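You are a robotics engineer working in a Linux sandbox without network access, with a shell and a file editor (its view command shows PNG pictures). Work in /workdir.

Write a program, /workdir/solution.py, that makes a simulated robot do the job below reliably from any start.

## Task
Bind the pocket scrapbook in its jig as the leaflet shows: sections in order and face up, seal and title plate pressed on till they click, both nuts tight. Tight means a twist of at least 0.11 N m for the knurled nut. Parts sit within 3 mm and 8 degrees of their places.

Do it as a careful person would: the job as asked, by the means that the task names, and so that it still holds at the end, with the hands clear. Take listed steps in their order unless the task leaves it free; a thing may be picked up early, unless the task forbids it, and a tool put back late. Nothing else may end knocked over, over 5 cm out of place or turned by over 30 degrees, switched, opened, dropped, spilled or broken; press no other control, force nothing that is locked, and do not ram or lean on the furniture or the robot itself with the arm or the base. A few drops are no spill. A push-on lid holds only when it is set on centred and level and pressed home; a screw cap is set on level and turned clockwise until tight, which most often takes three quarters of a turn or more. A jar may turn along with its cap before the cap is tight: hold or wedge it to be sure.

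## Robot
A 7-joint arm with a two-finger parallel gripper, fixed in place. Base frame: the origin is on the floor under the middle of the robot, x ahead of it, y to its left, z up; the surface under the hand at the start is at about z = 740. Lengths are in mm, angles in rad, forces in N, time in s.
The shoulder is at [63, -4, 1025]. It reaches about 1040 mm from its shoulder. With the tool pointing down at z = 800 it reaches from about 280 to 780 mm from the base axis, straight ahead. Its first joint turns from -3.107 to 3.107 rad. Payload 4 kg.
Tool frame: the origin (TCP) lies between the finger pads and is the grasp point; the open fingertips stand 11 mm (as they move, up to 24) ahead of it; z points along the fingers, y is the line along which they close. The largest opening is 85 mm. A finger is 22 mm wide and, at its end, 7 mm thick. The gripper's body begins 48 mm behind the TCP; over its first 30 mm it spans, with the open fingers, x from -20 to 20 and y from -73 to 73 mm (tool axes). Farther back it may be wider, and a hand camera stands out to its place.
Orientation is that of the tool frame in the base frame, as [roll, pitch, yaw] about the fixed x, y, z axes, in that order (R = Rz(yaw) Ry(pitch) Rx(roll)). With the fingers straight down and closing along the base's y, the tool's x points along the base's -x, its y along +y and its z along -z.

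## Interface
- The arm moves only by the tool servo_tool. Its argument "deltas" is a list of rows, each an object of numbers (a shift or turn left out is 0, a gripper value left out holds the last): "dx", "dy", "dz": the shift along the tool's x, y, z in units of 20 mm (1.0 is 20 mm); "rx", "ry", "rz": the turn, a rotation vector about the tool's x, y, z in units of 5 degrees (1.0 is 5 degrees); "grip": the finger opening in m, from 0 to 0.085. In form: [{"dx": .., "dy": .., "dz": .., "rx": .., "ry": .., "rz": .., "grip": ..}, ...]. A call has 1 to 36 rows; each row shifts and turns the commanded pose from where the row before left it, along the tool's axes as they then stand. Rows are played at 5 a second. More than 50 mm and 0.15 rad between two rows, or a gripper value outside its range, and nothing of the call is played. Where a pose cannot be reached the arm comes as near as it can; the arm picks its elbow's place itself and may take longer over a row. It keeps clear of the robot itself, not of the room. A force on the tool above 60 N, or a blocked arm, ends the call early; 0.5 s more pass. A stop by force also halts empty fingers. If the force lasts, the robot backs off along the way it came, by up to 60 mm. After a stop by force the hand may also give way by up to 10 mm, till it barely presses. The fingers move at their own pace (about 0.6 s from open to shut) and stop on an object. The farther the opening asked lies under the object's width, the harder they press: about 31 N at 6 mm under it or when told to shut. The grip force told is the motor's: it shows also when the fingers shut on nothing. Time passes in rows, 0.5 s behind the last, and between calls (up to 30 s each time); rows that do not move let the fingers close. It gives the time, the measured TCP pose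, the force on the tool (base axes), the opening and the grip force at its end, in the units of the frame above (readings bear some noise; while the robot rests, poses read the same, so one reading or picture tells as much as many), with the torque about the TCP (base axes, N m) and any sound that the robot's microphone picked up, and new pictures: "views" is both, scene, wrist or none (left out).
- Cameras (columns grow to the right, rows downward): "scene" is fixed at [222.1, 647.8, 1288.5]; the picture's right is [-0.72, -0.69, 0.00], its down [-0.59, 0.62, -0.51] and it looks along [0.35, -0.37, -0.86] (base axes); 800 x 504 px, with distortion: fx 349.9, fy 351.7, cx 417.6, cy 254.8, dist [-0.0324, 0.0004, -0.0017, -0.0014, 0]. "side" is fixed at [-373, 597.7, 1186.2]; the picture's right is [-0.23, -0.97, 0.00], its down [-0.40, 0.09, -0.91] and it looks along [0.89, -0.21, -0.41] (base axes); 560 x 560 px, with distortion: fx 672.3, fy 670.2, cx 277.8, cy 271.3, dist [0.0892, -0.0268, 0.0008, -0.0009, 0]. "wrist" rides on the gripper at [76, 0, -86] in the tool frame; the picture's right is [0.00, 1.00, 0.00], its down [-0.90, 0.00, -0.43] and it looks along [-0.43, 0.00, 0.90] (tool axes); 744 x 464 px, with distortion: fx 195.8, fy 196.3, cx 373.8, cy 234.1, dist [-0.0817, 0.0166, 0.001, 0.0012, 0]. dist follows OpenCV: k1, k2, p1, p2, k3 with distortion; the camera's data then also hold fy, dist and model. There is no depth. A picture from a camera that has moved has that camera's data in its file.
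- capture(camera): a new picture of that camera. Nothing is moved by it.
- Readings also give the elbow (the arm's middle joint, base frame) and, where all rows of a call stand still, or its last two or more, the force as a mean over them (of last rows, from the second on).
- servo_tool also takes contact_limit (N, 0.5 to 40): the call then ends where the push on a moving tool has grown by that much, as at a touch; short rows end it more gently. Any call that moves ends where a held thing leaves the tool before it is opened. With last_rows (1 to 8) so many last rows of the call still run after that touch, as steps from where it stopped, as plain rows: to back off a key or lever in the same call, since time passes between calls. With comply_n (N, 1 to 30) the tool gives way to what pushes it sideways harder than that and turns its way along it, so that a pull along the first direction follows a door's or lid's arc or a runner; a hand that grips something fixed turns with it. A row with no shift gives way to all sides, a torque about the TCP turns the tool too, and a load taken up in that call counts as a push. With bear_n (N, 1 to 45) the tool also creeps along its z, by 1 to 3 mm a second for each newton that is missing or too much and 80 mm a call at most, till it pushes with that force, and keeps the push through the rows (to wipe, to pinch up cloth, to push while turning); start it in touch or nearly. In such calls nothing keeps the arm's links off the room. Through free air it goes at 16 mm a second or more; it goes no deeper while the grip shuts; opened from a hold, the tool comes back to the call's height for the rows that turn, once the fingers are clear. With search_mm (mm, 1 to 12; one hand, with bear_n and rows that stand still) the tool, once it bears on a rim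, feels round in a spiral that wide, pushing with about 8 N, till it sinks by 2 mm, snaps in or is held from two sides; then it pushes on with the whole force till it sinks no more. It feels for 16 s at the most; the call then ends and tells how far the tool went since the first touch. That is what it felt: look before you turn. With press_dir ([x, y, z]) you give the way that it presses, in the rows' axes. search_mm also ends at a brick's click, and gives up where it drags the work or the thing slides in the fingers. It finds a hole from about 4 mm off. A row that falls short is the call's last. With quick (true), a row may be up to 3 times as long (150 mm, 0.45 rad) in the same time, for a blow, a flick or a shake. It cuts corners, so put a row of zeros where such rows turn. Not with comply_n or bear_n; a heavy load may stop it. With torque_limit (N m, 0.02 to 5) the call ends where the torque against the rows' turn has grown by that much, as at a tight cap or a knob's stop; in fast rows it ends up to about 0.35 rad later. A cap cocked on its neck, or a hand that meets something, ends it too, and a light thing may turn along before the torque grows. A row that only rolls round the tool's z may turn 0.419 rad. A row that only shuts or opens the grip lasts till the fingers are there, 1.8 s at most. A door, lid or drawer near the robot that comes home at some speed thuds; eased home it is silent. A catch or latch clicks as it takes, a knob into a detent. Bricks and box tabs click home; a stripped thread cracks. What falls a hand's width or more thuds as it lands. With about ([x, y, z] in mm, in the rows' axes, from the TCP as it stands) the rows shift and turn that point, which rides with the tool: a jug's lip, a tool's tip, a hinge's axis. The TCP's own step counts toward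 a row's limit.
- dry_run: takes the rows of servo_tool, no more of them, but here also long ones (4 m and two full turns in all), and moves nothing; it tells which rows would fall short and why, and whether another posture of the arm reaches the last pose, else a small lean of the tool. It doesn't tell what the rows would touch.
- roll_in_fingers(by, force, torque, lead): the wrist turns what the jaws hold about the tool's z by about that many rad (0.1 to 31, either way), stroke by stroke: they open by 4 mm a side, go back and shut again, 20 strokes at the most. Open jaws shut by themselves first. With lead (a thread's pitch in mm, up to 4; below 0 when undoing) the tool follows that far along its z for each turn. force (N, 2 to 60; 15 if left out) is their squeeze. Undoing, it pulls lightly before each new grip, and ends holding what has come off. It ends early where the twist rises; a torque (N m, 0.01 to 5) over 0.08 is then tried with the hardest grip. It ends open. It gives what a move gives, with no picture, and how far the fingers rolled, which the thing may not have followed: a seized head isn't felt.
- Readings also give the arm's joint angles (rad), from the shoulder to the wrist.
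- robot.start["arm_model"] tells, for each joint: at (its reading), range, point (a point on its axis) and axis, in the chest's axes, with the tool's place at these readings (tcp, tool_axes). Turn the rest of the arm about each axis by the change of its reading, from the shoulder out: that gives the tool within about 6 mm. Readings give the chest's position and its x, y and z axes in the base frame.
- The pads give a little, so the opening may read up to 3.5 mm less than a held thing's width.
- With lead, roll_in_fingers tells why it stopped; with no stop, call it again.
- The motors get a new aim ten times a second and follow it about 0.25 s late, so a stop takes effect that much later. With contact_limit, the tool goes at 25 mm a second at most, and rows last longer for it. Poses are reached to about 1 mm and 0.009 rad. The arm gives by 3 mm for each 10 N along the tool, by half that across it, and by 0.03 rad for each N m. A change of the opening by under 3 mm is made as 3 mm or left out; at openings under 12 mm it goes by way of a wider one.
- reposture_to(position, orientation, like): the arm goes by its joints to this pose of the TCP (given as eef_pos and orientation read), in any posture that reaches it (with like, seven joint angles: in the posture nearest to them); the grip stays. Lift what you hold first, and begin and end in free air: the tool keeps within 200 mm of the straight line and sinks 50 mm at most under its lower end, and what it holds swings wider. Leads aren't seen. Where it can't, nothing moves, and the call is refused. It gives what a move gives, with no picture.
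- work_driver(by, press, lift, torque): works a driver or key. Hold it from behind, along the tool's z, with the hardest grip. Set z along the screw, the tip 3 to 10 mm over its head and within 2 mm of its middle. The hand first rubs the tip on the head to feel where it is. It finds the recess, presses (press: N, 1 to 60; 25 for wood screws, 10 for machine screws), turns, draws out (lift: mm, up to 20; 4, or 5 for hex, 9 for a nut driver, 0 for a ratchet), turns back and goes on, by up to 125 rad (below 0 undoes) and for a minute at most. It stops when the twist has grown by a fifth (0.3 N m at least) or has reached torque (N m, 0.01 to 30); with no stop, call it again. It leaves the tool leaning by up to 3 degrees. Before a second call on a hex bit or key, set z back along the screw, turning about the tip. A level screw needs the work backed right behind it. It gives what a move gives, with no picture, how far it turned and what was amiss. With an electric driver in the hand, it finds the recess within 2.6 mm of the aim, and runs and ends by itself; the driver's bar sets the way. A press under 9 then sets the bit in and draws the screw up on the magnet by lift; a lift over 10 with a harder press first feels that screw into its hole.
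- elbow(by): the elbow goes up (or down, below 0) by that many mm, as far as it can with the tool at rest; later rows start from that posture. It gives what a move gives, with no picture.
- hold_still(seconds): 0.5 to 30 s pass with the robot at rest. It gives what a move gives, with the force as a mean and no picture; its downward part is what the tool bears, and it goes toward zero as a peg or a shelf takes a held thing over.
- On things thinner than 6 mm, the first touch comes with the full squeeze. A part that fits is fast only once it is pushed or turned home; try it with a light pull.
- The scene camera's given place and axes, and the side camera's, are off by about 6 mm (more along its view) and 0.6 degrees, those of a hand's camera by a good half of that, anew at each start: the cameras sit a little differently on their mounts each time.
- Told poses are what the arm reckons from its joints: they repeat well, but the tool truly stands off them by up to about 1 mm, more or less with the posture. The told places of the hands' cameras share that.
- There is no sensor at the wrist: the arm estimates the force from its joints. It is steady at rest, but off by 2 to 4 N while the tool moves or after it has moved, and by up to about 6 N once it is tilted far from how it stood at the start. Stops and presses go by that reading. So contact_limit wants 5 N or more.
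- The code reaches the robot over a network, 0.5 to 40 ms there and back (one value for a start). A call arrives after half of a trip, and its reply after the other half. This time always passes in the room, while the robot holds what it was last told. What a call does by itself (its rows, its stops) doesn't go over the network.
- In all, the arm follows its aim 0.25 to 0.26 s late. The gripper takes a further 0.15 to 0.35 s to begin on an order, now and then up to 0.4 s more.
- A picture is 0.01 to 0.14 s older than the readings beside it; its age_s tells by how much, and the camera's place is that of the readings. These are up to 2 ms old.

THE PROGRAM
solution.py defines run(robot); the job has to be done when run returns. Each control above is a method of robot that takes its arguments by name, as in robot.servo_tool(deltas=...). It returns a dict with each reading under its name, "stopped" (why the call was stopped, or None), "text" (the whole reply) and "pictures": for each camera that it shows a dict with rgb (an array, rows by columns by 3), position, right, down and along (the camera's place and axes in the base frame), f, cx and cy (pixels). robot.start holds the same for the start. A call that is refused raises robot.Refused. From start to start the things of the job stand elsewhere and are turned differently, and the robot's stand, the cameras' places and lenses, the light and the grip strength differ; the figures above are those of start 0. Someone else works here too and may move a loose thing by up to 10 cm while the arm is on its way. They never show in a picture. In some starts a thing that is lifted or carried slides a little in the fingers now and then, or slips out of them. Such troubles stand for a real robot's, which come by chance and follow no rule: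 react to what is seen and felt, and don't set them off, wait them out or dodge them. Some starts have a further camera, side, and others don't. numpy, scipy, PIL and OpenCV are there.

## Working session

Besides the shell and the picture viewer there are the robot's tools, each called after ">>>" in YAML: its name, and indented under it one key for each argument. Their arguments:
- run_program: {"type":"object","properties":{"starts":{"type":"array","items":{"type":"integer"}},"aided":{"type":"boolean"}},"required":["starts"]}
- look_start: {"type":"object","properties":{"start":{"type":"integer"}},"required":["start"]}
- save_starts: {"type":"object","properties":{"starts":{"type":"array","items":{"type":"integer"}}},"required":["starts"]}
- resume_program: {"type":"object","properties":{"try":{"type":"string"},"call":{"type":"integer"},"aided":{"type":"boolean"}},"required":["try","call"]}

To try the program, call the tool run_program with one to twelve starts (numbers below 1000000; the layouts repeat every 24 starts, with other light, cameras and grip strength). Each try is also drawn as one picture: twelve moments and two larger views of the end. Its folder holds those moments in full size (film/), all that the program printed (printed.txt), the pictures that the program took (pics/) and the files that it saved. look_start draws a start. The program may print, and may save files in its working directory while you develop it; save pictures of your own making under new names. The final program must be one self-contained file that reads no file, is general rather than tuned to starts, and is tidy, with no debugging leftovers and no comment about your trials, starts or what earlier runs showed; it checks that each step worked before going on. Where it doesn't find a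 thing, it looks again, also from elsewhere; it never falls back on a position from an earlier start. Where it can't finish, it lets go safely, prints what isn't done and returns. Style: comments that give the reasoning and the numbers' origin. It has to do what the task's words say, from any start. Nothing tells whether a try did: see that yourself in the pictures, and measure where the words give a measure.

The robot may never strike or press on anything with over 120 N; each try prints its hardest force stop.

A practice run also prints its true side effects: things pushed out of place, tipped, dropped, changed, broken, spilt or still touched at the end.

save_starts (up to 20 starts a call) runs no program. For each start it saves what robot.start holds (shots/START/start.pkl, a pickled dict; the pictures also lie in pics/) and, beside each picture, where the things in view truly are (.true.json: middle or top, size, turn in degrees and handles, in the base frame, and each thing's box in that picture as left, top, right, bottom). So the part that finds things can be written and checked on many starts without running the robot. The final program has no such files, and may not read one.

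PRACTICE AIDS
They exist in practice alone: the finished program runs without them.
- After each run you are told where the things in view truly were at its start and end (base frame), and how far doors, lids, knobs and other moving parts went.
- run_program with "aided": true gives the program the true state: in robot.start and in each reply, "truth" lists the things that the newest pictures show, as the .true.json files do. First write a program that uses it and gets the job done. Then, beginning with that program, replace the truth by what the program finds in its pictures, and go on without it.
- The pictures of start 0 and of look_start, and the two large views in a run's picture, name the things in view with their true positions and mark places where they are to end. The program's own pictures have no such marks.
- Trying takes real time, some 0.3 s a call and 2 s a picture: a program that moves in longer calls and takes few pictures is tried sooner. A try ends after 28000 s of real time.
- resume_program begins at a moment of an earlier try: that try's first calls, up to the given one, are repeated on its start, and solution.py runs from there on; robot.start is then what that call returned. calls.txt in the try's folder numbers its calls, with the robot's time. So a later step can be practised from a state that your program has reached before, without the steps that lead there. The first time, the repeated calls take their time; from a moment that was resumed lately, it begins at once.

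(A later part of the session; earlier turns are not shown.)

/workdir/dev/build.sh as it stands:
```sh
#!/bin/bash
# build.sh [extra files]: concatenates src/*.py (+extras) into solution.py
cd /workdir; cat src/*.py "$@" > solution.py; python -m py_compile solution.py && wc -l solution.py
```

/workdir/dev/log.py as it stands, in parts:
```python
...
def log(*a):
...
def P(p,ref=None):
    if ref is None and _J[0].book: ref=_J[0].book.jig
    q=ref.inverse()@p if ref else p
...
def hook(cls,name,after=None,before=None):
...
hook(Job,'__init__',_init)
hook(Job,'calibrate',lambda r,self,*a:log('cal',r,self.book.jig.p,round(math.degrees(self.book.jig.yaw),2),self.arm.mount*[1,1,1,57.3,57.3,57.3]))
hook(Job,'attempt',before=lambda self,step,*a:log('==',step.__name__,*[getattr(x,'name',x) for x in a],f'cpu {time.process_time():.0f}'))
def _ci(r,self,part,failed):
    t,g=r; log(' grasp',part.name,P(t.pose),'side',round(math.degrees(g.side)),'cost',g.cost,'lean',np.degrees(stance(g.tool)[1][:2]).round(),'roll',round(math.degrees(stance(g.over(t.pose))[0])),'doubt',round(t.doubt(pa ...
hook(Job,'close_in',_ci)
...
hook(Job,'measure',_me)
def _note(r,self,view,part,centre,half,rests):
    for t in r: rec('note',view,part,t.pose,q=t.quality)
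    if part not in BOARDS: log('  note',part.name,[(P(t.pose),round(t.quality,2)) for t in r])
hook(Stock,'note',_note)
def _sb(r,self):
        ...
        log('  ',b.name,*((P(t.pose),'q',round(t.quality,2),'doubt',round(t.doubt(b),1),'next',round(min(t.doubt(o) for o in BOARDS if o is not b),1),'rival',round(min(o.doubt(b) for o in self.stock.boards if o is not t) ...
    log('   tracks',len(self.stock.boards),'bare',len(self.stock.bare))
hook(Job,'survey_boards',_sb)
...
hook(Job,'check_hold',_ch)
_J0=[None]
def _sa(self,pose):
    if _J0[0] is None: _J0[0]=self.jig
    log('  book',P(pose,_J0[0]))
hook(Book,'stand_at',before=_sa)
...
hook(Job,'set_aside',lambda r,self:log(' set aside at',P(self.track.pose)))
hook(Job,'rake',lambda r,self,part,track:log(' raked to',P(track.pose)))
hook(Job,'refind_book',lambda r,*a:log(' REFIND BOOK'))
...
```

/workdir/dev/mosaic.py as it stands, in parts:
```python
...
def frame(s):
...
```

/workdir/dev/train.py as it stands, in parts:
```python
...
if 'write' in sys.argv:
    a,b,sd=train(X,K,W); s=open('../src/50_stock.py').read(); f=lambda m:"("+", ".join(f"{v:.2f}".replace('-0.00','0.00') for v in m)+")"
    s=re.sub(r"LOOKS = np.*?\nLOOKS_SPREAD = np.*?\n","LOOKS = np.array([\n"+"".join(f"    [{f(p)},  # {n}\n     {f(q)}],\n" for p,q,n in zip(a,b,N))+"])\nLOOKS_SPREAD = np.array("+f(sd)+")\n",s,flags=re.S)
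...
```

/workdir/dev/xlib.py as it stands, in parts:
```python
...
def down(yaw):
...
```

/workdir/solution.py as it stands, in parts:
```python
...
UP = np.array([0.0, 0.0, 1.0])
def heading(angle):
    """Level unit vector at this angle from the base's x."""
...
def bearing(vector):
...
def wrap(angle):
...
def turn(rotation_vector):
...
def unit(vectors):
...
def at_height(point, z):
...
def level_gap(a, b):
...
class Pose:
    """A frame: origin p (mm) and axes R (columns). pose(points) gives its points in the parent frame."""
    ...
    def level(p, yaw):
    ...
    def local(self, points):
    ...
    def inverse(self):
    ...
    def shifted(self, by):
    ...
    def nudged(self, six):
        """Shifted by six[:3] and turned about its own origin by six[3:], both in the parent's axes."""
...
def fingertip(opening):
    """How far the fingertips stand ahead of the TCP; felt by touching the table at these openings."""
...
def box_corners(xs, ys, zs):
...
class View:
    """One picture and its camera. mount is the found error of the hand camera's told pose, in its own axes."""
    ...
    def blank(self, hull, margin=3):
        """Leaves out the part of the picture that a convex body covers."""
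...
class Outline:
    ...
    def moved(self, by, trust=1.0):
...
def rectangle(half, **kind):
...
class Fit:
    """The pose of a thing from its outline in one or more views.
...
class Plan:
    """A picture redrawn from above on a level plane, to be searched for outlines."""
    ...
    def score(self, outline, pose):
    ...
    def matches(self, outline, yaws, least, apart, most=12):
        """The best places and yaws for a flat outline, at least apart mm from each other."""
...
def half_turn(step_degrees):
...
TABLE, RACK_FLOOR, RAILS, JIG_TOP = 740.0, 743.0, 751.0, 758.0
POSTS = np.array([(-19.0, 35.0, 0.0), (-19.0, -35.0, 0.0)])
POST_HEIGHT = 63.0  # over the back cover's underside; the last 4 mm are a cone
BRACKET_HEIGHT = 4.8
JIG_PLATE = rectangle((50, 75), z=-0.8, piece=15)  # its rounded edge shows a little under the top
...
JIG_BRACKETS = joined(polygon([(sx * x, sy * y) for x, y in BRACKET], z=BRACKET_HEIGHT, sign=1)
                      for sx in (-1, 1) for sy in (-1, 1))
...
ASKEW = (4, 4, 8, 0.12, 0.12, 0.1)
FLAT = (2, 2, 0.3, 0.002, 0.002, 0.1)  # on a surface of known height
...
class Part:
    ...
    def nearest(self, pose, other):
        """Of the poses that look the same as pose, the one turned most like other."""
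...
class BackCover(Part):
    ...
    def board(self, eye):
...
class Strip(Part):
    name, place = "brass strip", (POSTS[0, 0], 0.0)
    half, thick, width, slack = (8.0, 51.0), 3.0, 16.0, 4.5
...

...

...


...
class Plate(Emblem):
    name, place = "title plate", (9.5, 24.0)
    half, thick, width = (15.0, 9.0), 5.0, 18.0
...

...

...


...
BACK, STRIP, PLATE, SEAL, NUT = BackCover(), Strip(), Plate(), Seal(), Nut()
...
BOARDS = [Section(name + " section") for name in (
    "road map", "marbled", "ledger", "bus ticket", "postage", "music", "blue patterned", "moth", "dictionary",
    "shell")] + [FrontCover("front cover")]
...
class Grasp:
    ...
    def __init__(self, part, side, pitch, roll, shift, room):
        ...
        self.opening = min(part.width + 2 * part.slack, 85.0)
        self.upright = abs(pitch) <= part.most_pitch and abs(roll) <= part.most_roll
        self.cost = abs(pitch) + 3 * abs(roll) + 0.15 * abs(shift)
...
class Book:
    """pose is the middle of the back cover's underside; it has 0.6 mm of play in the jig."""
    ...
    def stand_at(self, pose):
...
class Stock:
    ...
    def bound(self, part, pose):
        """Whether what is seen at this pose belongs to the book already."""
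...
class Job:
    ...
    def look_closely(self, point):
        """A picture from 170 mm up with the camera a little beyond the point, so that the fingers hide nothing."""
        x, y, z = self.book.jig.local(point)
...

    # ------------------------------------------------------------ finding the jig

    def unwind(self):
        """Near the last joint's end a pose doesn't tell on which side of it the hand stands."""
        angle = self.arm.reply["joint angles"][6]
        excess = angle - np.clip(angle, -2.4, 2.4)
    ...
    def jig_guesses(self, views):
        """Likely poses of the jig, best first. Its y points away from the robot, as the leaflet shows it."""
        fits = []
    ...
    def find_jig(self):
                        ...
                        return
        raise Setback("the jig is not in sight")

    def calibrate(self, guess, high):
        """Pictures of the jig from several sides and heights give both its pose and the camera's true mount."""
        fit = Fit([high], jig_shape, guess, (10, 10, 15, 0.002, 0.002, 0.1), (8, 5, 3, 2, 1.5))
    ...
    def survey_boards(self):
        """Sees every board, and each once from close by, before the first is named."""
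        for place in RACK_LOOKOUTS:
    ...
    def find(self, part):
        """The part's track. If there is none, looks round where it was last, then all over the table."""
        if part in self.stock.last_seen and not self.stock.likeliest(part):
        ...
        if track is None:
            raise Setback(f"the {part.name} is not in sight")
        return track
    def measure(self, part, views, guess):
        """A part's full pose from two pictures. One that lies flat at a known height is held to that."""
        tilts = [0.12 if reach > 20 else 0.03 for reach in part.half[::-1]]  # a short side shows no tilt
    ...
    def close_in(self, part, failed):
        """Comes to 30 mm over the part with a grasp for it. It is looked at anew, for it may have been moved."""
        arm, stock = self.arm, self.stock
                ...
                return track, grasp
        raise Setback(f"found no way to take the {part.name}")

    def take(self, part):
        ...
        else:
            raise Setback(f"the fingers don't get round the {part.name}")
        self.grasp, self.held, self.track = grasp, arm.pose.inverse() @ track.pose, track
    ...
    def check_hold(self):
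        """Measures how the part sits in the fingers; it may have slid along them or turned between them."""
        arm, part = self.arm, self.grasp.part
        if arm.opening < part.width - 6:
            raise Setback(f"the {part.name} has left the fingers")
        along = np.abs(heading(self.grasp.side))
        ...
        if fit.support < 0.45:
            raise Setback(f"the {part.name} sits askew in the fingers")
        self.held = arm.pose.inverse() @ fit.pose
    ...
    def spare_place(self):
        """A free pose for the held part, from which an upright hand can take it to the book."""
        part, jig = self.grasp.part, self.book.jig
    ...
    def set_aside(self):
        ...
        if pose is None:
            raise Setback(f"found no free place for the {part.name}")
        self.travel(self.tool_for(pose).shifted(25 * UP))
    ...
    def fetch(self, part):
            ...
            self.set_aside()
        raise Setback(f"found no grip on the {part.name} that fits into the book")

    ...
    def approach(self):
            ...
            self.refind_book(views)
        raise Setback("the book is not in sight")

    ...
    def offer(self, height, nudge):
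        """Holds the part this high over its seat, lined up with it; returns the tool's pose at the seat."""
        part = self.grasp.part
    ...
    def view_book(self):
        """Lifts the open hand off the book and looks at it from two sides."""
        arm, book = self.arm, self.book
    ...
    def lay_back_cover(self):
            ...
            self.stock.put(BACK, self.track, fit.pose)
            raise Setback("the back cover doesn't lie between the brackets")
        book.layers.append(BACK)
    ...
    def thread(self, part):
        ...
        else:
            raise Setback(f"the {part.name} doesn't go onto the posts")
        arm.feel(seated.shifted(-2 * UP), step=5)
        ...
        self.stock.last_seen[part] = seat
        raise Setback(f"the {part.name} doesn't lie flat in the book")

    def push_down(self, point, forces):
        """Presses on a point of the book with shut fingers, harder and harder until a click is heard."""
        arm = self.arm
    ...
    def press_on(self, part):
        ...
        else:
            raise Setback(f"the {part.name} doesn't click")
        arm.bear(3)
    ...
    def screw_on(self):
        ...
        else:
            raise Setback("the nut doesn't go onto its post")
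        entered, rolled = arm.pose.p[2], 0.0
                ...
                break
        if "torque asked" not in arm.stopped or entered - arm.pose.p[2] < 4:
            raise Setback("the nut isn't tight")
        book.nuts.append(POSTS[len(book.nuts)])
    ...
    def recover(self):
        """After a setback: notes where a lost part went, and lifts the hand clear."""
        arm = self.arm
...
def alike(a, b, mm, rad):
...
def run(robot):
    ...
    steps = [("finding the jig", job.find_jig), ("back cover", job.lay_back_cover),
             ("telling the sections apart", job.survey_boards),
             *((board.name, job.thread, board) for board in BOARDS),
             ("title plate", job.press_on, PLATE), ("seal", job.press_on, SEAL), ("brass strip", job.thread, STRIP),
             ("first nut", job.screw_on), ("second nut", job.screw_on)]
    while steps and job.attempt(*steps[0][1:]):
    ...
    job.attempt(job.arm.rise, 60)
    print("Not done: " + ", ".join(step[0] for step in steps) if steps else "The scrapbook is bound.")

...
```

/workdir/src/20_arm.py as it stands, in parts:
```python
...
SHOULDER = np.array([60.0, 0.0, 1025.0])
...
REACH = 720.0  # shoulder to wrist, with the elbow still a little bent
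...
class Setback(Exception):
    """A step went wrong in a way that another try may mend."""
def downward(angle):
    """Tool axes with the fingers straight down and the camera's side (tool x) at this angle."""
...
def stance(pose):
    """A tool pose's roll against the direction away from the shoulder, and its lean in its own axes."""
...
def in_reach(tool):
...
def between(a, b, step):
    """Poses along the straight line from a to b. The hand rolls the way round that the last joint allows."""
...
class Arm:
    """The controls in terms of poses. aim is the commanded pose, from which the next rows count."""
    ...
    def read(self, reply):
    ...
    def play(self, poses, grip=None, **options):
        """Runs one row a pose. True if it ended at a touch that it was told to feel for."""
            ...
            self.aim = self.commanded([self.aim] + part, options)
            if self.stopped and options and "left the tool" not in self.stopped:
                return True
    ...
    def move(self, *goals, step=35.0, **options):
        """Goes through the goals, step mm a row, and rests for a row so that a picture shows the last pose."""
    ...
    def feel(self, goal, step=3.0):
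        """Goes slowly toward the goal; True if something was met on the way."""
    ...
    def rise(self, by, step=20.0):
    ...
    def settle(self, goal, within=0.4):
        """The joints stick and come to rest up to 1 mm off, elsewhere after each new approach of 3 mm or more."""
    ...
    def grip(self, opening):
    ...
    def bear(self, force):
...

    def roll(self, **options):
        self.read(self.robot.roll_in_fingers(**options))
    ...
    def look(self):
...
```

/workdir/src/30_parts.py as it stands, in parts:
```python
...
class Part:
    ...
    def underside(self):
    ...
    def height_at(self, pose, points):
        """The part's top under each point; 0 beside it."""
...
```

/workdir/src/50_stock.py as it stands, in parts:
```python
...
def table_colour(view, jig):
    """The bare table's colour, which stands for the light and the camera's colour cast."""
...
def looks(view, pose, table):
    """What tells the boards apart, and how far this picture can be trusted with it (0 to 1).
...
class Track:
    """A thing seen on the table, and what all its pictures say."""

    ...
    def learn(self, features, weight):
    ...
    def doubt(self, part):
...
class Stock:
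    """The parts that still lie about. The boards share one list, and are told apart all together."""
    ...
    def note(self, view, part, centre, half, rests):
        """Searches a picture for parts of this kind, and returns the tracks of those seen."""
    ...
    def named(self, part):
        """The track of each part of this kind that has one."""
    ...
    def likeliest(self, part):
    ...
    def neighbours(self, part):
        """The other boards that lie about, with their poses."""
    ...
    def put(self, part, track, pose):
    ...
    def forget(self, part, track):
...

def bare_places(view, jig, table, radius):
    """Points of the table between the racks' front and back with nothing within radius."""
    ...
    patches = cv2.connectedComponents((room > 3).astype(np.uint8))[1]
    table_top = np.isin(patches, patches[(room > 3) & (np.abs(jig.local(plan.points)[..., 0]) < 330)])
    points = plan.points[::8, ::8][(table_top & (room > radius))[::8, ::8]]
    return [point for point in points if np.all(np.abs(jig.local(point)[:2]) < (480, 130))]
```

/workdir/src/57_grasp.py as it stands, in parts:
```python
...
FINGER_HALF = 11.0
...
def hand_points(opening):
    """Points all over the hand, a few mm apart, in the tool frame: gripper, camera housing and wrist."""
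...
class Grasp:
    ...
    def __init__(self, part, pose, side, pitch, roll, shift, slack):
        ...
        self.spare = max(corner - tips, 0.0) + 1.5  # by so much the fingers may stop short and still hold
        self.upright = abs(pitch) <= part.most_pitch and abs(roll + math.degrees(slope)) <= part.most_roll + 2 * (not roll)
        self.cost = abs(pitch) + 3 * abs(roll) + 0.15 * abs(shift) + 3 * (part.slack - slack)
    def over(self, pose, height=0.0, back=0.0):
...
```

```bash
cd /workdir; python - <<'E'
s=open('src/57_grasp.py').read()
s=s.replace("abs(roll + math.degrees(slope)) <= part.most_roll + 2 * (not roll)","abs(roll) <= part.most_roll")
open('src/57_grasp.py','w').write(s)
s=open('src/50_stock.py').read()
s=s.replace("def bare_places(view, jig, table, radius):","def bare_places(view, layout, table, radius):").replace("np.abs(jig.local(plan.points)","np.abs(layout.local(plan.points)").replace("np.abs(jig.local(point)[:2])","np.abs(layout.local(point)[:2])")
open('src/50_stock.py','w').write(s)
E
cat > src/60_job.py <<'E'


# ---------------------------------------------------------------- the job

OVER_POSTS = JIG_TOP + POST_HEIGHT + 14  # the height at which the empty fingers cross the table
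CARRY_HEIGHT = JIG_TOP + BRACKET_HEIGHT + 7  # only the book stands higher, and a part that slips out falls flat
# Places for the TCP in the jig's frame. From 150 mm up the camera shows 300 mm to either side, and from 110 mm
# before the TCP to 185 mm behind it.
RACK_LOOKOUTS = [(-215, -120, 150), (-215, 10, 150), (215, 10, 150), (215, -120, 150)]
LOOKOUTS = [(0, -130, 150), (0, 50, 150), (-270, 50, 160), (-290, -130, 160), (250, -130, 150), (250, 50, 150),
            (0, -60, 230), (-300, -40, 230)]
FIRST_LOOK = {BACK: (-215, -120, 0), PLATE: (0, -130, 0), SEAL: (0, -130, 0)}  # where the kit lays them out
# Sideways shifts (mm) for further tries at a seat, a little under the 1.3 mm that the posts' cones take up.
NUDGES = [(0, 0, 0), (0, 0, 0), (1.1, 0, 0), (-1.1, 0, 0), (0, 1.1, 0), (0, -1.1, 0)]
NUT_TORQUE = 0.17  # N m; half as much again as tight
NUT_PITCH, NUT_ENTRY = 1.0, 4.0  # mm a turn, and how far a nut drops over the cone before its thread takes


class Job:
    def __init__(self, robot):
        self.arm = Arm(robot)
        self.book = self.stock = None
        self.grasp = self.held = None  # the grasp in use, and the held part's pose in the tool frame
        self.track = None  # what was known of the held part
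        self.spin = 0.0  # of its seat
        self.failed = []  # tool poses at which the part in work couldn't be taken
        self.book_views = []

    # ------------------------------------------------------------ getting about

    def travel(self, goal, **options):
        """With empty fingers: up, across above the posts, and down."""
        tips = box_corners((-FINGER_HALF, FINGER_HALF), (-45, 45), (fingertip(0),))
        corners = [pose.shifted(max(OVER_POSTS - pose(tips)[:, 2].min(), 0) * UP) for pose in (self.arm.aim, goal)]
        self.arm.move(*corners, goal, **options)

    def lowest(self, tool):
        """The least height of the TCP at which the hand and its load pass this place."""
        points = tool(np.vstack([hand_points(round(self.arm.opening)), self.held(self.grasp.part.underside())]))
        floor = np.maximum(self.book.height_at(points, 4) + 5, CARRY_HEIGHT)
        return tool.p[2] + (floor - points[:, 2]).max()

    def low_way(self, start, goals):
        """The corners of the lowest way through the goals, which rises and falls in steps."""
        corners = [start.at_height(self.lowest(start))]
        for goal in goals:
            poses = [corners[-1]] + between(corners[-1], goal, 4.0)
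            for before, after in zip(poses, poses[1:]):
                old, new = corners[-1].p[2], self.lowest(after)
                if abs(new - old) > 2:
                    corners += [(before if new > old else after).at_height(z) for z in (old, new)]
            corners.append(goal.at_height(corners[-1].p[2]))
        return corners

    def carry(self, goal):
        """Takes the held part to the goal low over the table, and rather round the book's foot than over it."""
        start, book = self.arm.aim, self.book.pose
        left, right = (Pose(book((x, -135, 0)), goal.R) for x in (-105, 105))
        ways = [self.low_way(start, [*detour, goal]) for detour in ([], [left], [right], [left, right], [right, left])]

        def cost(way):
            low = min(pose.p[2] for pose in way)
            return sum(level_gap(a.p, b.p) * (1 + a.p[2] - low) for a, b in zip(way, way[1:]))

        # The arm cuts a corner unless it rests there.
        self.arm.move(*(pose for pose in min(ways, key=cost) for _ in range(2)), goal, step=25)

    def look_from(self, place):
        layout = self.stock.layout if self.stock else self.book.pose
        self.travel(Pose(layout(place), downward(layout.yaw + math.pi / 2)), grip=0)
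        return self.arm.look()

    def look_closely(self, point):
        """A picture from 170 mm up with the camera a little beyond the point, so that the fingers hide nothing."""
        x, y, z = self.stock.layout.local(point)
        return self.look_from((np.clip(x, -330, 300), min(y - 70, 70), max(z, 0) + 100))

    # ------------------------------------------------------------ finding the jig

    def unwind(self):
        """Near the last joint's end a pose doesn't tell on which side of it the hand stands."""
        angle = self.arm.reply["joint angles"][6]
        excess = angle - np.clip(angle, -2.4, 2.4)
        start = self.arm.aim
        self.arm.play([start.nudged(np.r_[0, 0, 0, -excess * share * UP]) for share in np.linspace(0, 1, 8)], grip=0)

    def jig_guesses(self, views):
        """Likely poses of the jig, best first. Its y points away from the robot, as the leaflet shows it."""
        fits = []
        for view in views:
            plan = Plan(view, at_height(view.camera.p, JIG_TOP + BRACKET_HEIGHT), 650, 2.0)
            flat = JIG_BRACKETS + JIG_PLATE
            fits += [(plan.score(flat, pose), pose) for pose in plan.matches(flat, half_turn(4), 0.3, 40, 3)]
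        poses = [Pose.level(at_height(pose.p, JIG_TOP), pose.yaw) for _, pose in sorted(fits, key=lambda f: -f[0])]
        return [pose.spun(math.pi * (pose.local(SHOULDER)[1] > 0)) for pose in poses
                if 300 < level_gap(pose.p, SHOULDER) < REACH]

    def find_jig(self):
        arm = self.arm
        pictures = arm.robot.start["pictures"]
        views = [View(pictures["scene"]), arm.look()]
        self.unwind()
        home = arm.aim
        for roll in (None, 0.0, 1.6, -1.6):
            if roll is not None:
                self.travel(Pose(home.p, downward(bearing(home.p - SHOULDER) + roll)))
                views = [arm.look()]
            for guess in self.jig_guesses(views)[:2]:
                self.book = Book(guess)
                high = self.look_from((0, -60, 200))
                for pose in self.jig_guesses([high])[:1]:
                    if self.calibrate(pose, high):
                        self.stock = Stock(self.book, table_colour(high, self.book.pose))
                        return
        raise Setback("the jig is not in sight")

    def calibrate(self, guess, high):
        """Pictures of the jig from several sides and heights give both its pose and the camera's true mount."""
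        fit = Fit([high], jig_shape, guess, (10, 10, 15, 0.002, 0.002, 0.1), (8, 5, 3, 2, 1.5))
        if fit.support < 0.5:
            return False
        away, views = bearing(guess.p - SHOULDER), [high]
        for degrees, height in ((90, 105), (30, 105), (-30, 105), (-90, 105), (-90, 40), (30, 40)):
            self.travel(Pose(guess.p + height * UP, downward(away + math.radians(degrees))), grip=70 * (height < 50))
            views.append(self.arm.look())
        fit = Fit(views, jig_shape, guess, (10, 10, 0.1, 0.002, 0.002, 0.1), (12, 8, 5, 3, 2, 1.5), np.zeros(6))
        if fit.support < 0.5:
            return False
        self.arm.mount, self.book_views = fit.mount, views[-2:]
        self.book.stand_at(fit.pose)
        return True

    # ------------------------------------------------------------ finding parts

    def rests(self, part):
        """The heights that a part may lie on."""
        rests = [TABLE, RAILS] if part is not BACK else [TABLE + 1, RAILS, RAILS + 10]  # it may lie aslant
        if part in self.stock.last_seen and level_gap(self.stock.last_seen[part].p, self.book.pose.p) < 130:
            rests += list(np.arange(JIG_TOP + self.book.top, JIG_TOP - 5, -12))
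        return rests

    def survey_boards(self):
        """Sees every board, and each once from close by, before the first is named."""
        stock = self.stock
        for place in RACK_LOOKOUTS:
            view = self.look_from(place)
            stock.note(view, BOARDS[0], view.camera.p, 260, [RAILS])
            stock.bare += bare_places(view, stock.layout, stock.table, 64)
        for track in sorted(stock.named(BOARDS[0]).values(), key=lambda track: -stock.layout.local(track.pose.p)[0]):
            if track not in stock.note(self.look_closely(track.pose.p), BOARDS[0], track.pose.p, 130, [RAILS]):
                track.strikes += 1

    def find(self, part):
        """The part's track. If there is none, looks round where it was last, then all over the table."""
        stock = self.stock
        if part in stock.last_seen and not stock.likeliest(part):
            near = stock.last_seen[part].p
            stock.note(self.look_closely(near), part, near, 170, self.rests(part))
        start = stock.last_seen[part].p if part in stock.last_seen else stock.layout(FIRST_LOOK.get(part, (0, 50, 0)))
        for place in sorted(LOOKOUTS, key=lambda place: level_gap(stock.layout(place), start) + 3 * place[2]):
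            if stock.likeliest(part):
                break
            view = self.look_from(place)
            stock.note(view, part, view.camera.p, 280, self.rests(part))
        track = stock.likeliest(part)
        if track is None:
            raise Setback(f"the {part.name} is not in sight")
        return track

    def measure(self, part, views, guess):
        """A part's full pose from two pictures. One that lies flat at a known height is held to that."""
        tilts = [0.12 if reach > 20 else 0.03 for reach in part.half[::-1]]  # a short side shows no tilt
        fit = part.fit(views, guess, (4, 4, 6, *tilts, 0.1), (7, 5, 3, 2, 1.5))
        rest = min((TABLE, RACK_FLOOR, RAILS), key=lambda rest: abs(fit.pose.p[2] - part.thick - rest))
        if abs(fit.pose.p[2] - part.thick - rest) < 2 and fit.pose.tilt < (0.04 if part.half[1] > 20 else 0.1):
            fit = part.fit(views, Pose.level(at_height(fit.pose.p, rest + part.thick), fit.pose.yaw), FLAT)
        return fit

    # ------------------------------------------------------------ taking and setting down

    def close_in(self, part):
        """Comes to 30 mm over the part with a grasp for it. It is looked at anew, for it may have been moved."""
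        arm, stock = self.arm, self.stock
        for _ in range(10):
            track = self.find(part)
            planned = track.pose
            grasp = choose_grasp(part, planned, stock, self.failed)
            if grasp is None:
                self.drag(part, track)
                continue
            self.travel(grasp.way_in(planned)[0], grip=grasp.opening)
            views = [arm.look()]
            if track not in stock.note(views[0], part, planned.p, 130, [planned.p[2] - part.thick]):
                stock.forget(part, track)
                stock.last_seen.setdefault(part, planned)
                continue
            if stock.likeliest(part) is not track or not alike(track.pose, planned, 6, 0.12):
                continue
            arm.move(grasp.over(track.pose, 30))
            views.append(arm.look())
            fit = self.measure(part, views, track.pose)
            track.pose = fit.pose
            track.strikes += fit.quality < part.least
            if part in BOARDS:
                track.learn(*looks(views[1], fit.pose, stock.table))
            final = choose_grasp(part, fit.pose, stock, self.failed)
            if fit.quality >= part.least and stock.likeliest(part) is track and final:
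                if not alike(final.over(fit.pose), grasp.over(fit.pose), 25, 0.3):
                    self.travel(final.way_in(fit.pose)[0])
                arm.move(final.over(fit.pose, 30), grip=final.opening)
                return track, final
        raise Setback(f"found no way to take the {part.name}")

    def take(self, part):
        arm = self.arm
        for _ in range(4):
            track, grasp = self.close_in(part)
            goal = grasp.over(track.pose)
            self.failed.append(goal)
            arm.settle(grasp.over(track.pose, part.thick + 8 - min(part.tips, 0) + part.stands), within=0.8)
            if not arm.feel(goal, step=5) or np.linalg.norm(arm.pose.p - goal.p) < grasp.spare:
                arm.grip(grasp.width - 10)
                if grasp.width - 3.5 < arm.opening < part.width + 2:
                    break
                arm.grip(grasp.opening)
            arm.move(grasp.over(track.pose, 40), step=15)
        else:
            track.strikes += 1
            raise Setback(f"the fingers don't get round the {part.name}")
        self.failed.clear()
        self.grasp, self.held, self.track = grasp, arm.pose.inverse() @ track.pose, track
        self.held.p[1] = grasp.tool.inverse().p[1]  # the jaws centre it
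        self.stock.forget(part, track)
        if part in BOARDS + [BACK] and track.pose.tilt < 0.02 and abs(track.pose.p[2] - part.thick - RAILS) < 1:
            self.stock.vacated.append(track.pose)
        arm.move(arm.aim.at_height(max(self.lowest(arm.aim), arm.aim.p[2] + 10)), step=10)
        self.check_hold()

    def holding(self):
        return self.grasp is not None and self.arm.opening > self.grasp.width - 6

    def check_hold(self):
        """Measures how the part sits in the fingers; it may have slid along them or turned between them."""
        arm, part = self.arm, self.grasp.part
        if not self.holding():
            raise Setback(f"the {part.name} has left the fingers")
        along = np.abs(heading(self.grasp.side))
        sigma = np.r_[1 + 3 * along[:2], 1.0, 0.05 - 0.035 * along[:2], 0.03]
        if part.half[1] < 20:
            sigma[3:5] = 0.005
        fit = part.fit([arm.look()], arm.pose @ self.held, sigma, (8, 5, 3, 2, 1.5))
        if fit.support < 0.45:
            raise Setback(f"the {part.name} sits askew in the fingers")
        self.held = arm.pose.inverse() @ fit.pose
        return fit

    def tool_for(self, pose):
        return pose @ self.held.inverse()

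    def let_go(self):
        opening, self.grasp = self.grasp.opening, None
        self.arm.grip(opening)

    def spare_place(self):
        """A free pose for the held part, from which an upright hand can take it to the book."""
        part, stock = self.grasp.part, self.stock
        taken = [pose.p for _, pose in stock.neighbours(part)]

        def first_usable(poses):
            for pose in sorted(poses, key=lambda pose: level_gap(pose.p, self.arm.pose.p)):
                tool = self.tool_for(pose)
                if in_reach(tool) and in_reach(tool.shifted(30 * UP)) and all(level_gap(pose.p, p) > 75 for p in taken):
                    grasp = choose_grasp(part, pose.shifted(8 * unit(at_height(pose.p - SHOULDER, 0))), stock)
                    if grasp and grasp.cost == 0 and grasp.spin_for(self.book.seat(part)):
                        return pose
            return None

        rest = RAILS if part.half[1] > 40 else RACK_FLOOR  # the rails lie 36 mm either side of a board's middle
        spins = (0.0, math.pi) if len(part.spins) <= 2 else part.spins[::3]
        return (first_usable(slot.at_height(rest + part.thick).spun(spin) for slot in stock.vacated for spin in spins)
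                or first_usable(Pose.level(at_height(point, TABLE + part.thick), stock.layout.yaw + spin)
                                for point in stock.bare for spin in spins))

    def set_aside(self):
        arm, part = self.arm, self.grasp.part
        pose = self.spare_place()
        if pose is None:
            raise Setback(f"found no free place for the {part.name}")
        tool = self.tool_for(pose)
        self.carry(tool.at_height(self.lowest(tool)))
        arm.feel(tool.shifted(-3 * UP), step=4)
        self.let_go()
        self.stock.put(part, self.track, pose)
        arm.rise(30)

    def fetch(self, part):
        """Gets the part into an upright hand, and finds the turn of its seat that the wrist can reach."""
        for _ in range(3):
            if not self.grasp:
                self.take(part)
            seat = self.book.seat(part)
            spun = self.grasp.spin_for(seat)
            if spun and all(np.degrees(np.abs(stance(self.tool_for(spun))[1][:2]))
                            < (part.most_roll + 3, part.most_pitch + 4)):
                self.spin = spun.yaw - seat.yaw
                return
            self.set_aside()
        raise Setback(f"found no grip on the {part.name} that fits into the book")

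    def drag(self, part, track):
        """Draws a part that no grasp gets at to where one does, by fingertips pressed on its face."""
        arm, stock, pose = self.arm, self.stock, track.pose
        opening = 20 if min(part.half) > 20 else 0
        for length, quarter in sorted(itertools.product((30, 60, 88), range(4)), key=lambda w: w[0] + 70 * (w[1] % 2)):
            direction = heading(pose.yaw + quarter * math.pi / 2)
            after = Pose.level(pose.p + length * direction, pose.yaw)
            if overlap(after(part.underside()), stock, part) > 2 or not choose_grasp(part, after, stock):
                continue
            for share, degrees in itertools.product((0.0, 0.6), range(0, 51, 10)):
                point = pose(share * np.array([*part.half, 0]) * heading(quarter * math.pi / 2))
                R = downward(bearing(pose.p - SHOULDER)) @ turn((0, math.radians(degrees), 0))
                start = Pose(point - R @ (-FINGER_HALF * (degrees > 0), 0, fingertip(opening)), R)
                tools = [start.shifted(by) for by in (10 * UP, 40 * UP, 10 * UP + length * direction)]
                if (all(map(in_reach, [start] + tools)) and crowding(tools, opening, point, stock) < 20
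                        and overlap(np.vstack([tool(hand_points(opening)) for tool in tools]), stock, part, 2) < 0):
                    self.travel(tools[1], grip=opening)
                    if arm.feel(start.shifted(-12 * UP), step=4):
                        arm.wipe(length * direction, 6.0)
                    arm.rise(30)
                    stock.forget(part, track)
                    stock.last_seen[part] = after
                    return
        track.strikes += 1
        stock.note(self.look_closely(pose.p), part, pose.p, 130, self.rests(part))

    # ------------------------------------------------------------ building the book

    def approach(self):
        """Stops low beside the book, where the held part doesn't hide it, and measures where it stands now."""
        arm, book, part = self.arm, self.book, self.grasp.part
        for _ in range(3):
            tool = self.tool_for(book.seat(part).spun(self.spin))
            # From the right a part gets to its seat without crossing the posts.
            aside = max((tool.R[:, 1], -tool.R[:, 1]), key=lambda way: way @ book.pose.R @ (1, -0.5, 0))
            gates = [tool.shifted(mm * at_height(aside, 0) - 20 * tool.R[:, 0]) for mm in range(70, 131, 5)]
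            gate = min((gate.at_height(self.lowest(gate)) for gate in gates), key=lambda gate: round(gate.p[2]))
            self.carry(gate)
            view = arm.look()
            view.blank((arm.pose @ self.held)(part.corners()))
            fit = book.fit([view], book.pose)
            if fit.support > 0.5 and alike(fit.pose, book.pose, 1.5, 0.02):
                self.book_views = [view] + self.book_views[-2:]
                book.stand_at(book.fit(self.book_views, book.pose).pose)
                return
            arm.move(gate.shifted(70 * UP))
            self.book_views = [view, arm.look()]
            self.book_views[1].blank((arm.pose @ self.held)(part.corners()))
            self.refind_book()
        raise Setback("the book is not in sight")

    def refind_book(self):
        book, views = self.book, self.book_views
        fits = [book.fit(views, book.pose)]
        outline, height = (rectangle(book.layers[0].half), min(book.top, 50)) if book.layers else (JIG_BRACKETS, 0)
        for view in views:
            plan = Plan(view, at_height(book.pose.p, JIG_TOP + height), 200, 1.3)
            for pose in plan.matches(outline, book.pose.yaw + half_turn(3) - math.pi / 2, 0.25, 25, 5):
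                fits.append(book.fit(views, pose.at_height(JIG_TOP)))
        book.stand_at(max(fits, key=lambda fit: fit.support * fit.shown).pose)

    def offer(self, height, nudge):
        """Holds the part this high over its seat, lined up with it; returns the tool's pose at the seat."""
        self.approach()
        seat = self.book.seat(self.grasp.part).shifted(self.book.pose.R @ nudge).spun(self.spin)
        tool = self.tool_for(seat).shifted(height * UP)
        self.carry(tool.at_height(max(tool.p[2] + 3, min(self.lowest(tool), tool.p[2] + 8))))
        self.check_hold()
        self.arm.settle(self.tool_for(seat).shifted(height * UP))
        return self.tool_for(seat)

    def short_of(self, seated):
        return self.arm.pose.p[2] - seated.p[2]

    def view_book(self):
        """Lifts the open hand off the book and looks at it from two sides."""
        arm, book = self.arm, self.book
        arm.move(arm.aim.at_height(OVER_POSTS + 20), step=20)
        self.book_views = [arm.look()]
        arm.move(arm.aim.shifted(book.pose.R @ (-45, 0, 0) - 30 * arm.aim.R[:, 0]))
        self.book_views.append(arm.look())
        return self.book_views

    def lay_back_cover(self):
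        arm, book = self.arm, self.book
        self.fetch(BACK)
        for nudge in NUDGES:
            seated = self.offer(BRACKET_HEIGHT + 3, 0.7 * np.array(nudge))
            arm.feel(seated.shifted(-3 * UP), step=2)
            if self.short_of(seated) < 2.8:
                break
            arm.rise(15)
        self.let_go()
        fit = BACK.fit(self.view_book(), book.seat(BACK), ASKEW)
        # On a bracket's top one side would lie 5 mm high, a tilt of 0.045 at the least.
        if fit.quality < BACK.least or not alike(fit.pose, book.seat(BACK), 2.5, 0.025):
            self.stock.put(BACK, self.track, fit.pose)
            raise Setback("the back cover doesn't lie between the brackets")
        book.layers.append(BACK)
        book.stand_at(fit.pose)

    def slide_on(self, part):
        arm = self.arm
        self.fetch(part)
        free = POST_HEIGHT - self.book.top
        for nudge in NUDGES:
            seated = self.offer(free + 3, nudge)
            if not arm.feel(seated.shifted((free - 7) * UP), step=2):
                break
            arm.rise(12)
        else:
            raise Setback(f"the {part.name} doesn't go onto the posts")
        # The fingertips reach under the part, so it slides the last few mm by itself.
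        tips = seated(hand_points(round(arm.opening)))[:, 2].min()
        arm.feel(seated.shifted(max(JIG_TOP + self.book.top + 1 - tips, 0) * UP), step=5)
        self.let_go()

    def thread(self, part):
        """Gets a board or the strip onto the posts and down."""
        book, track = self.book, None if self.grasp else self.find(part)
        seat = book.seat(part)
        # One that slipped out of the fingers on the posts is on them already.
        if track and level_gap(track.pose.p, seat.p) < 3 and abs(wrap(part.nearest(track.pose, seat).yaw - seat.yaw)) < 0.04:
            self.stock.forget(part, track)
            self.travel(Pose(at_height(seat.p, OVER_POSTS + 20), downward(seat.yaw + math.pi / 2)), grip=70)
        else:
            self.slide_on(part)
        seat = book.seat(part)
        for _ in range(3):
            fit = part.fit(self.view_book(), seat, (2, 2, 5, 0.05, 0.1, 0.03), (8, 5, 3, 2, 1.5))
            if fit.support > 0.4 and alike(fit.pose, seat, 2.5, 0.05):
                book.layers.append(part)
                return
            self.push_down(book.pose((POSTS[0, 0] + 3, 0, book.top + part.thick)), [10])
        self.stock.last_seen[part] = seat
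        raise Setback(f"the {part.name} doesn't lie flat in the book")

    def push_down(self, point, forces):
        """Presses on a point of the book with shut fingers, harder and harder until a click is heard."""
        arm = self.arm
        tool = Pose(point + fingertip(0) * UP, downward(self.book.pose.yaw + math.pi / 2))
        self.travel(tool.at_height(OVER_POSTS + fingertip(0)), grip=0)
        arm.feel(tool.shifted(-3 * UP), step=4)
        for force in forces:
            arm.bear(force)
            if arm.clicked:
                break
        arm.rise(15)

    def press_on(self, part):
        arm = self.arm
        self.fetch(part)
        for nudge in NUDGES:
            seated = self.offer(6, nudge)
            arm.clicked = False
            arm.feel(seated.shifted(-3 * UP), step=2)
            for force in (12, 22, 30):
                if not arm.clicked:
                    arm.bear(force)
            if arm.clicked:
                break
            arm.rise(12)
        else:
            raise Setback(f"the {part.name} doesn't click")
        arm.bear(3)
        self.let_go()
        self.book.emblems.append(part)
        self.view_book()

    def screw_on(self):
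        arm, book = self.arm, self.book
        self.fetch(NUT)
        free = POST_HEIGHT - book.top
        for nudge in NUDGES:
            seated = self.offer(free + 3, nudge)
            touched = arm.feel(seated.shifted((free - NUT_ENTRY - 2.5) * UP), step=2)
            if touched and self.short_of(seated) < free - NUT_ENTRY / 2:
                break
            arm.rise(12)
        else:
            raise Setback("the nut doesn't go onto its post")
        self.grasp, entered = None, arm.pose.p[2]
        arm.roll(by=9, lead=NUT_PITCH, torque=NUT_TORQUE)
        # The turning fingers sweep over the seal, whose top lies 4 mm over a tight nut's underside.
        sunk, raised = entered - arm.pose.p[2], arm.pose.shifted((5.5 - NUT.tips) * UP)
        arm.move(raised)
        entered = arm.pose.p[2] + sunk
        for _ in range(4):
            arm.roll(by=15, lead=NUT_PITCH, torque=NUT_TORQUE)
            if arm.stopped:
                break
        if "torque asked" not in arm.stopped or entered - arm.pose.p[2] < 4:
            raise Setback("the nut isn't tight")
        book.nuts.append(POSTS[len(book.nuts)])
        self.view_book()

    # ------------------------------------------------------------ setbacks

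    def recover(self):
        """After a setback: notes where a lost part went, lifts the hand clear, and sets down what it holds."""
        arm = self.arm
        if self.grasp and (not self.holding() or "left the tool" in arm.stopped):
            self.stock.last_seen[self.grasp.part] = arm.pose @ self.held
            self.grasp = None
        if self.grasp:
            arm.feel(arm.aim.at_height(max(self.lowest(arm.aim), arm.aim.p[2])), step=5)
            self.set_aside()
        else:
            arm.feel(arm.aim.at_height(max(OVER_POSTS + fingertip(0), arm.aim.p[2])), step=5)

    def attempt(self, step, *arguments):
        for _ in range(8):
            try:
                step(*arguments)
                return True
            except Setback as setback:
                print("setback:", setback)
            for _ in range(3):
                try:
                    self.recover()
                    break
                except Setback as setback:
                    print("setback:", setback)
        return False


def run(robot):
    job = Job(robot)
    steps = [("finding the jig", job.find_jig), ("back cover", job.lay_back_cover),
             ("telling the sections apart", job.survey_boards),
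             *((board.name, job.thread, board) for board in BOARDS),
             ("title plate", job.press_on, PLATE), ("seal", job.press_on, SEAL), ("brass strip", job.thread, STRIP),
             ("first nut", job.screw_on), ("second nut", job.screw_on)]
    while steps and job.attempt(*steps[0][1:]):
        steps.pop(0)
    job.attempt(job.arm.rise, 60)
    print("Not done: " + ", ".join(step[0] for step in steps) if steps else "The scrapbook is bound.")
E
python - <<'E'
s=open('/workdir/src/20_arm.py').read()
s=s.replace('''    def roll(self, **options):''','''    def wipe(self, way, force):
        """Slides the fingertips this way over what they touch, pressing down on it."""
        self.play(between(self.aim, self.aim.shifted(way), 4.0), bear_n=force, press_dir=list(-self.aim.R[2]))

    def roll(self, **options):''')
open('/workdir/src/20_arm.py','w').write(s)
s=open('/workdir/dev/log.py').read()
s=s.replace("ref=_J[0].book.jig","ref=_J[0].stock.layout if _J[0].stock else _J[0].book.pose").replace("self.book.jig.p,round(math.degrees(self.book.jig.yaw),2)","self.book.pose.p,round(math.degrees(self.book.pose.yaw),2)")
s=s.replace("def _ci(r,self,part,failed):","def _ci(r,self,part):")
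s=s.replace('''_J0=[None]
def _sa(self,pose):
    if _J0[0] is None: _J0[0]=self.jig
    log('  book',P(pose,_J0[0]))''','''def _sa(self,pose): log('  book',P(pose))''')
s=s.replace("hook(Job,'rake',lambda r,self,part,track:log(' raked to',P(track.pose)))","hook(Job,'drag',before=lambda self,part,track:log(' DRAG',part.name,P(track.pose)))\nhook(Arm,'wipe',lambda r,self,way,force:log('  wiped',way,P(self.pose),self.reply['force']))\nhook(Arm,'grip',lambda r,self,opening:sys._getframe(2).f_code.co_name=='take' and log('  grip',round(opening),self.opening,self.reply['force']))")
s=s.replace("def _note(r,self,view,part,centre,half,rests):","def _note(r,self,view,part,centre,half,rests):").replace("round(t.quality,2)) for t in r])","round(float(t.quality),2)) for t in r])")
s=s.replace("'doubt',round(t.doubt(part),1))","'doubt',round(t.doubt(part),1),'w',round(t.weight,2))")
s=s.replace("    log('   tracks',len(self.stock.boards),'bare',len(self.stock.bare))","    nm=self.stock.named(BOARDS[0]).values(); log('   tracks',len(self.stock.boards),'bare',len(self.stock.bare),'false',[(P(t.pose),round(float(t.quality),2),round(min(t.doubt(b) for b in BOARDS))) for t in self.stock.boards if t not in nm])")
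open('/workdir/dev/log.py','w').write(s)
E
dev/build.sh dev/log.py; python -m pyflakes solution.py 2>&1 | head
```

```text
1829 solution.py
python3.13: No module named pyflakes
```

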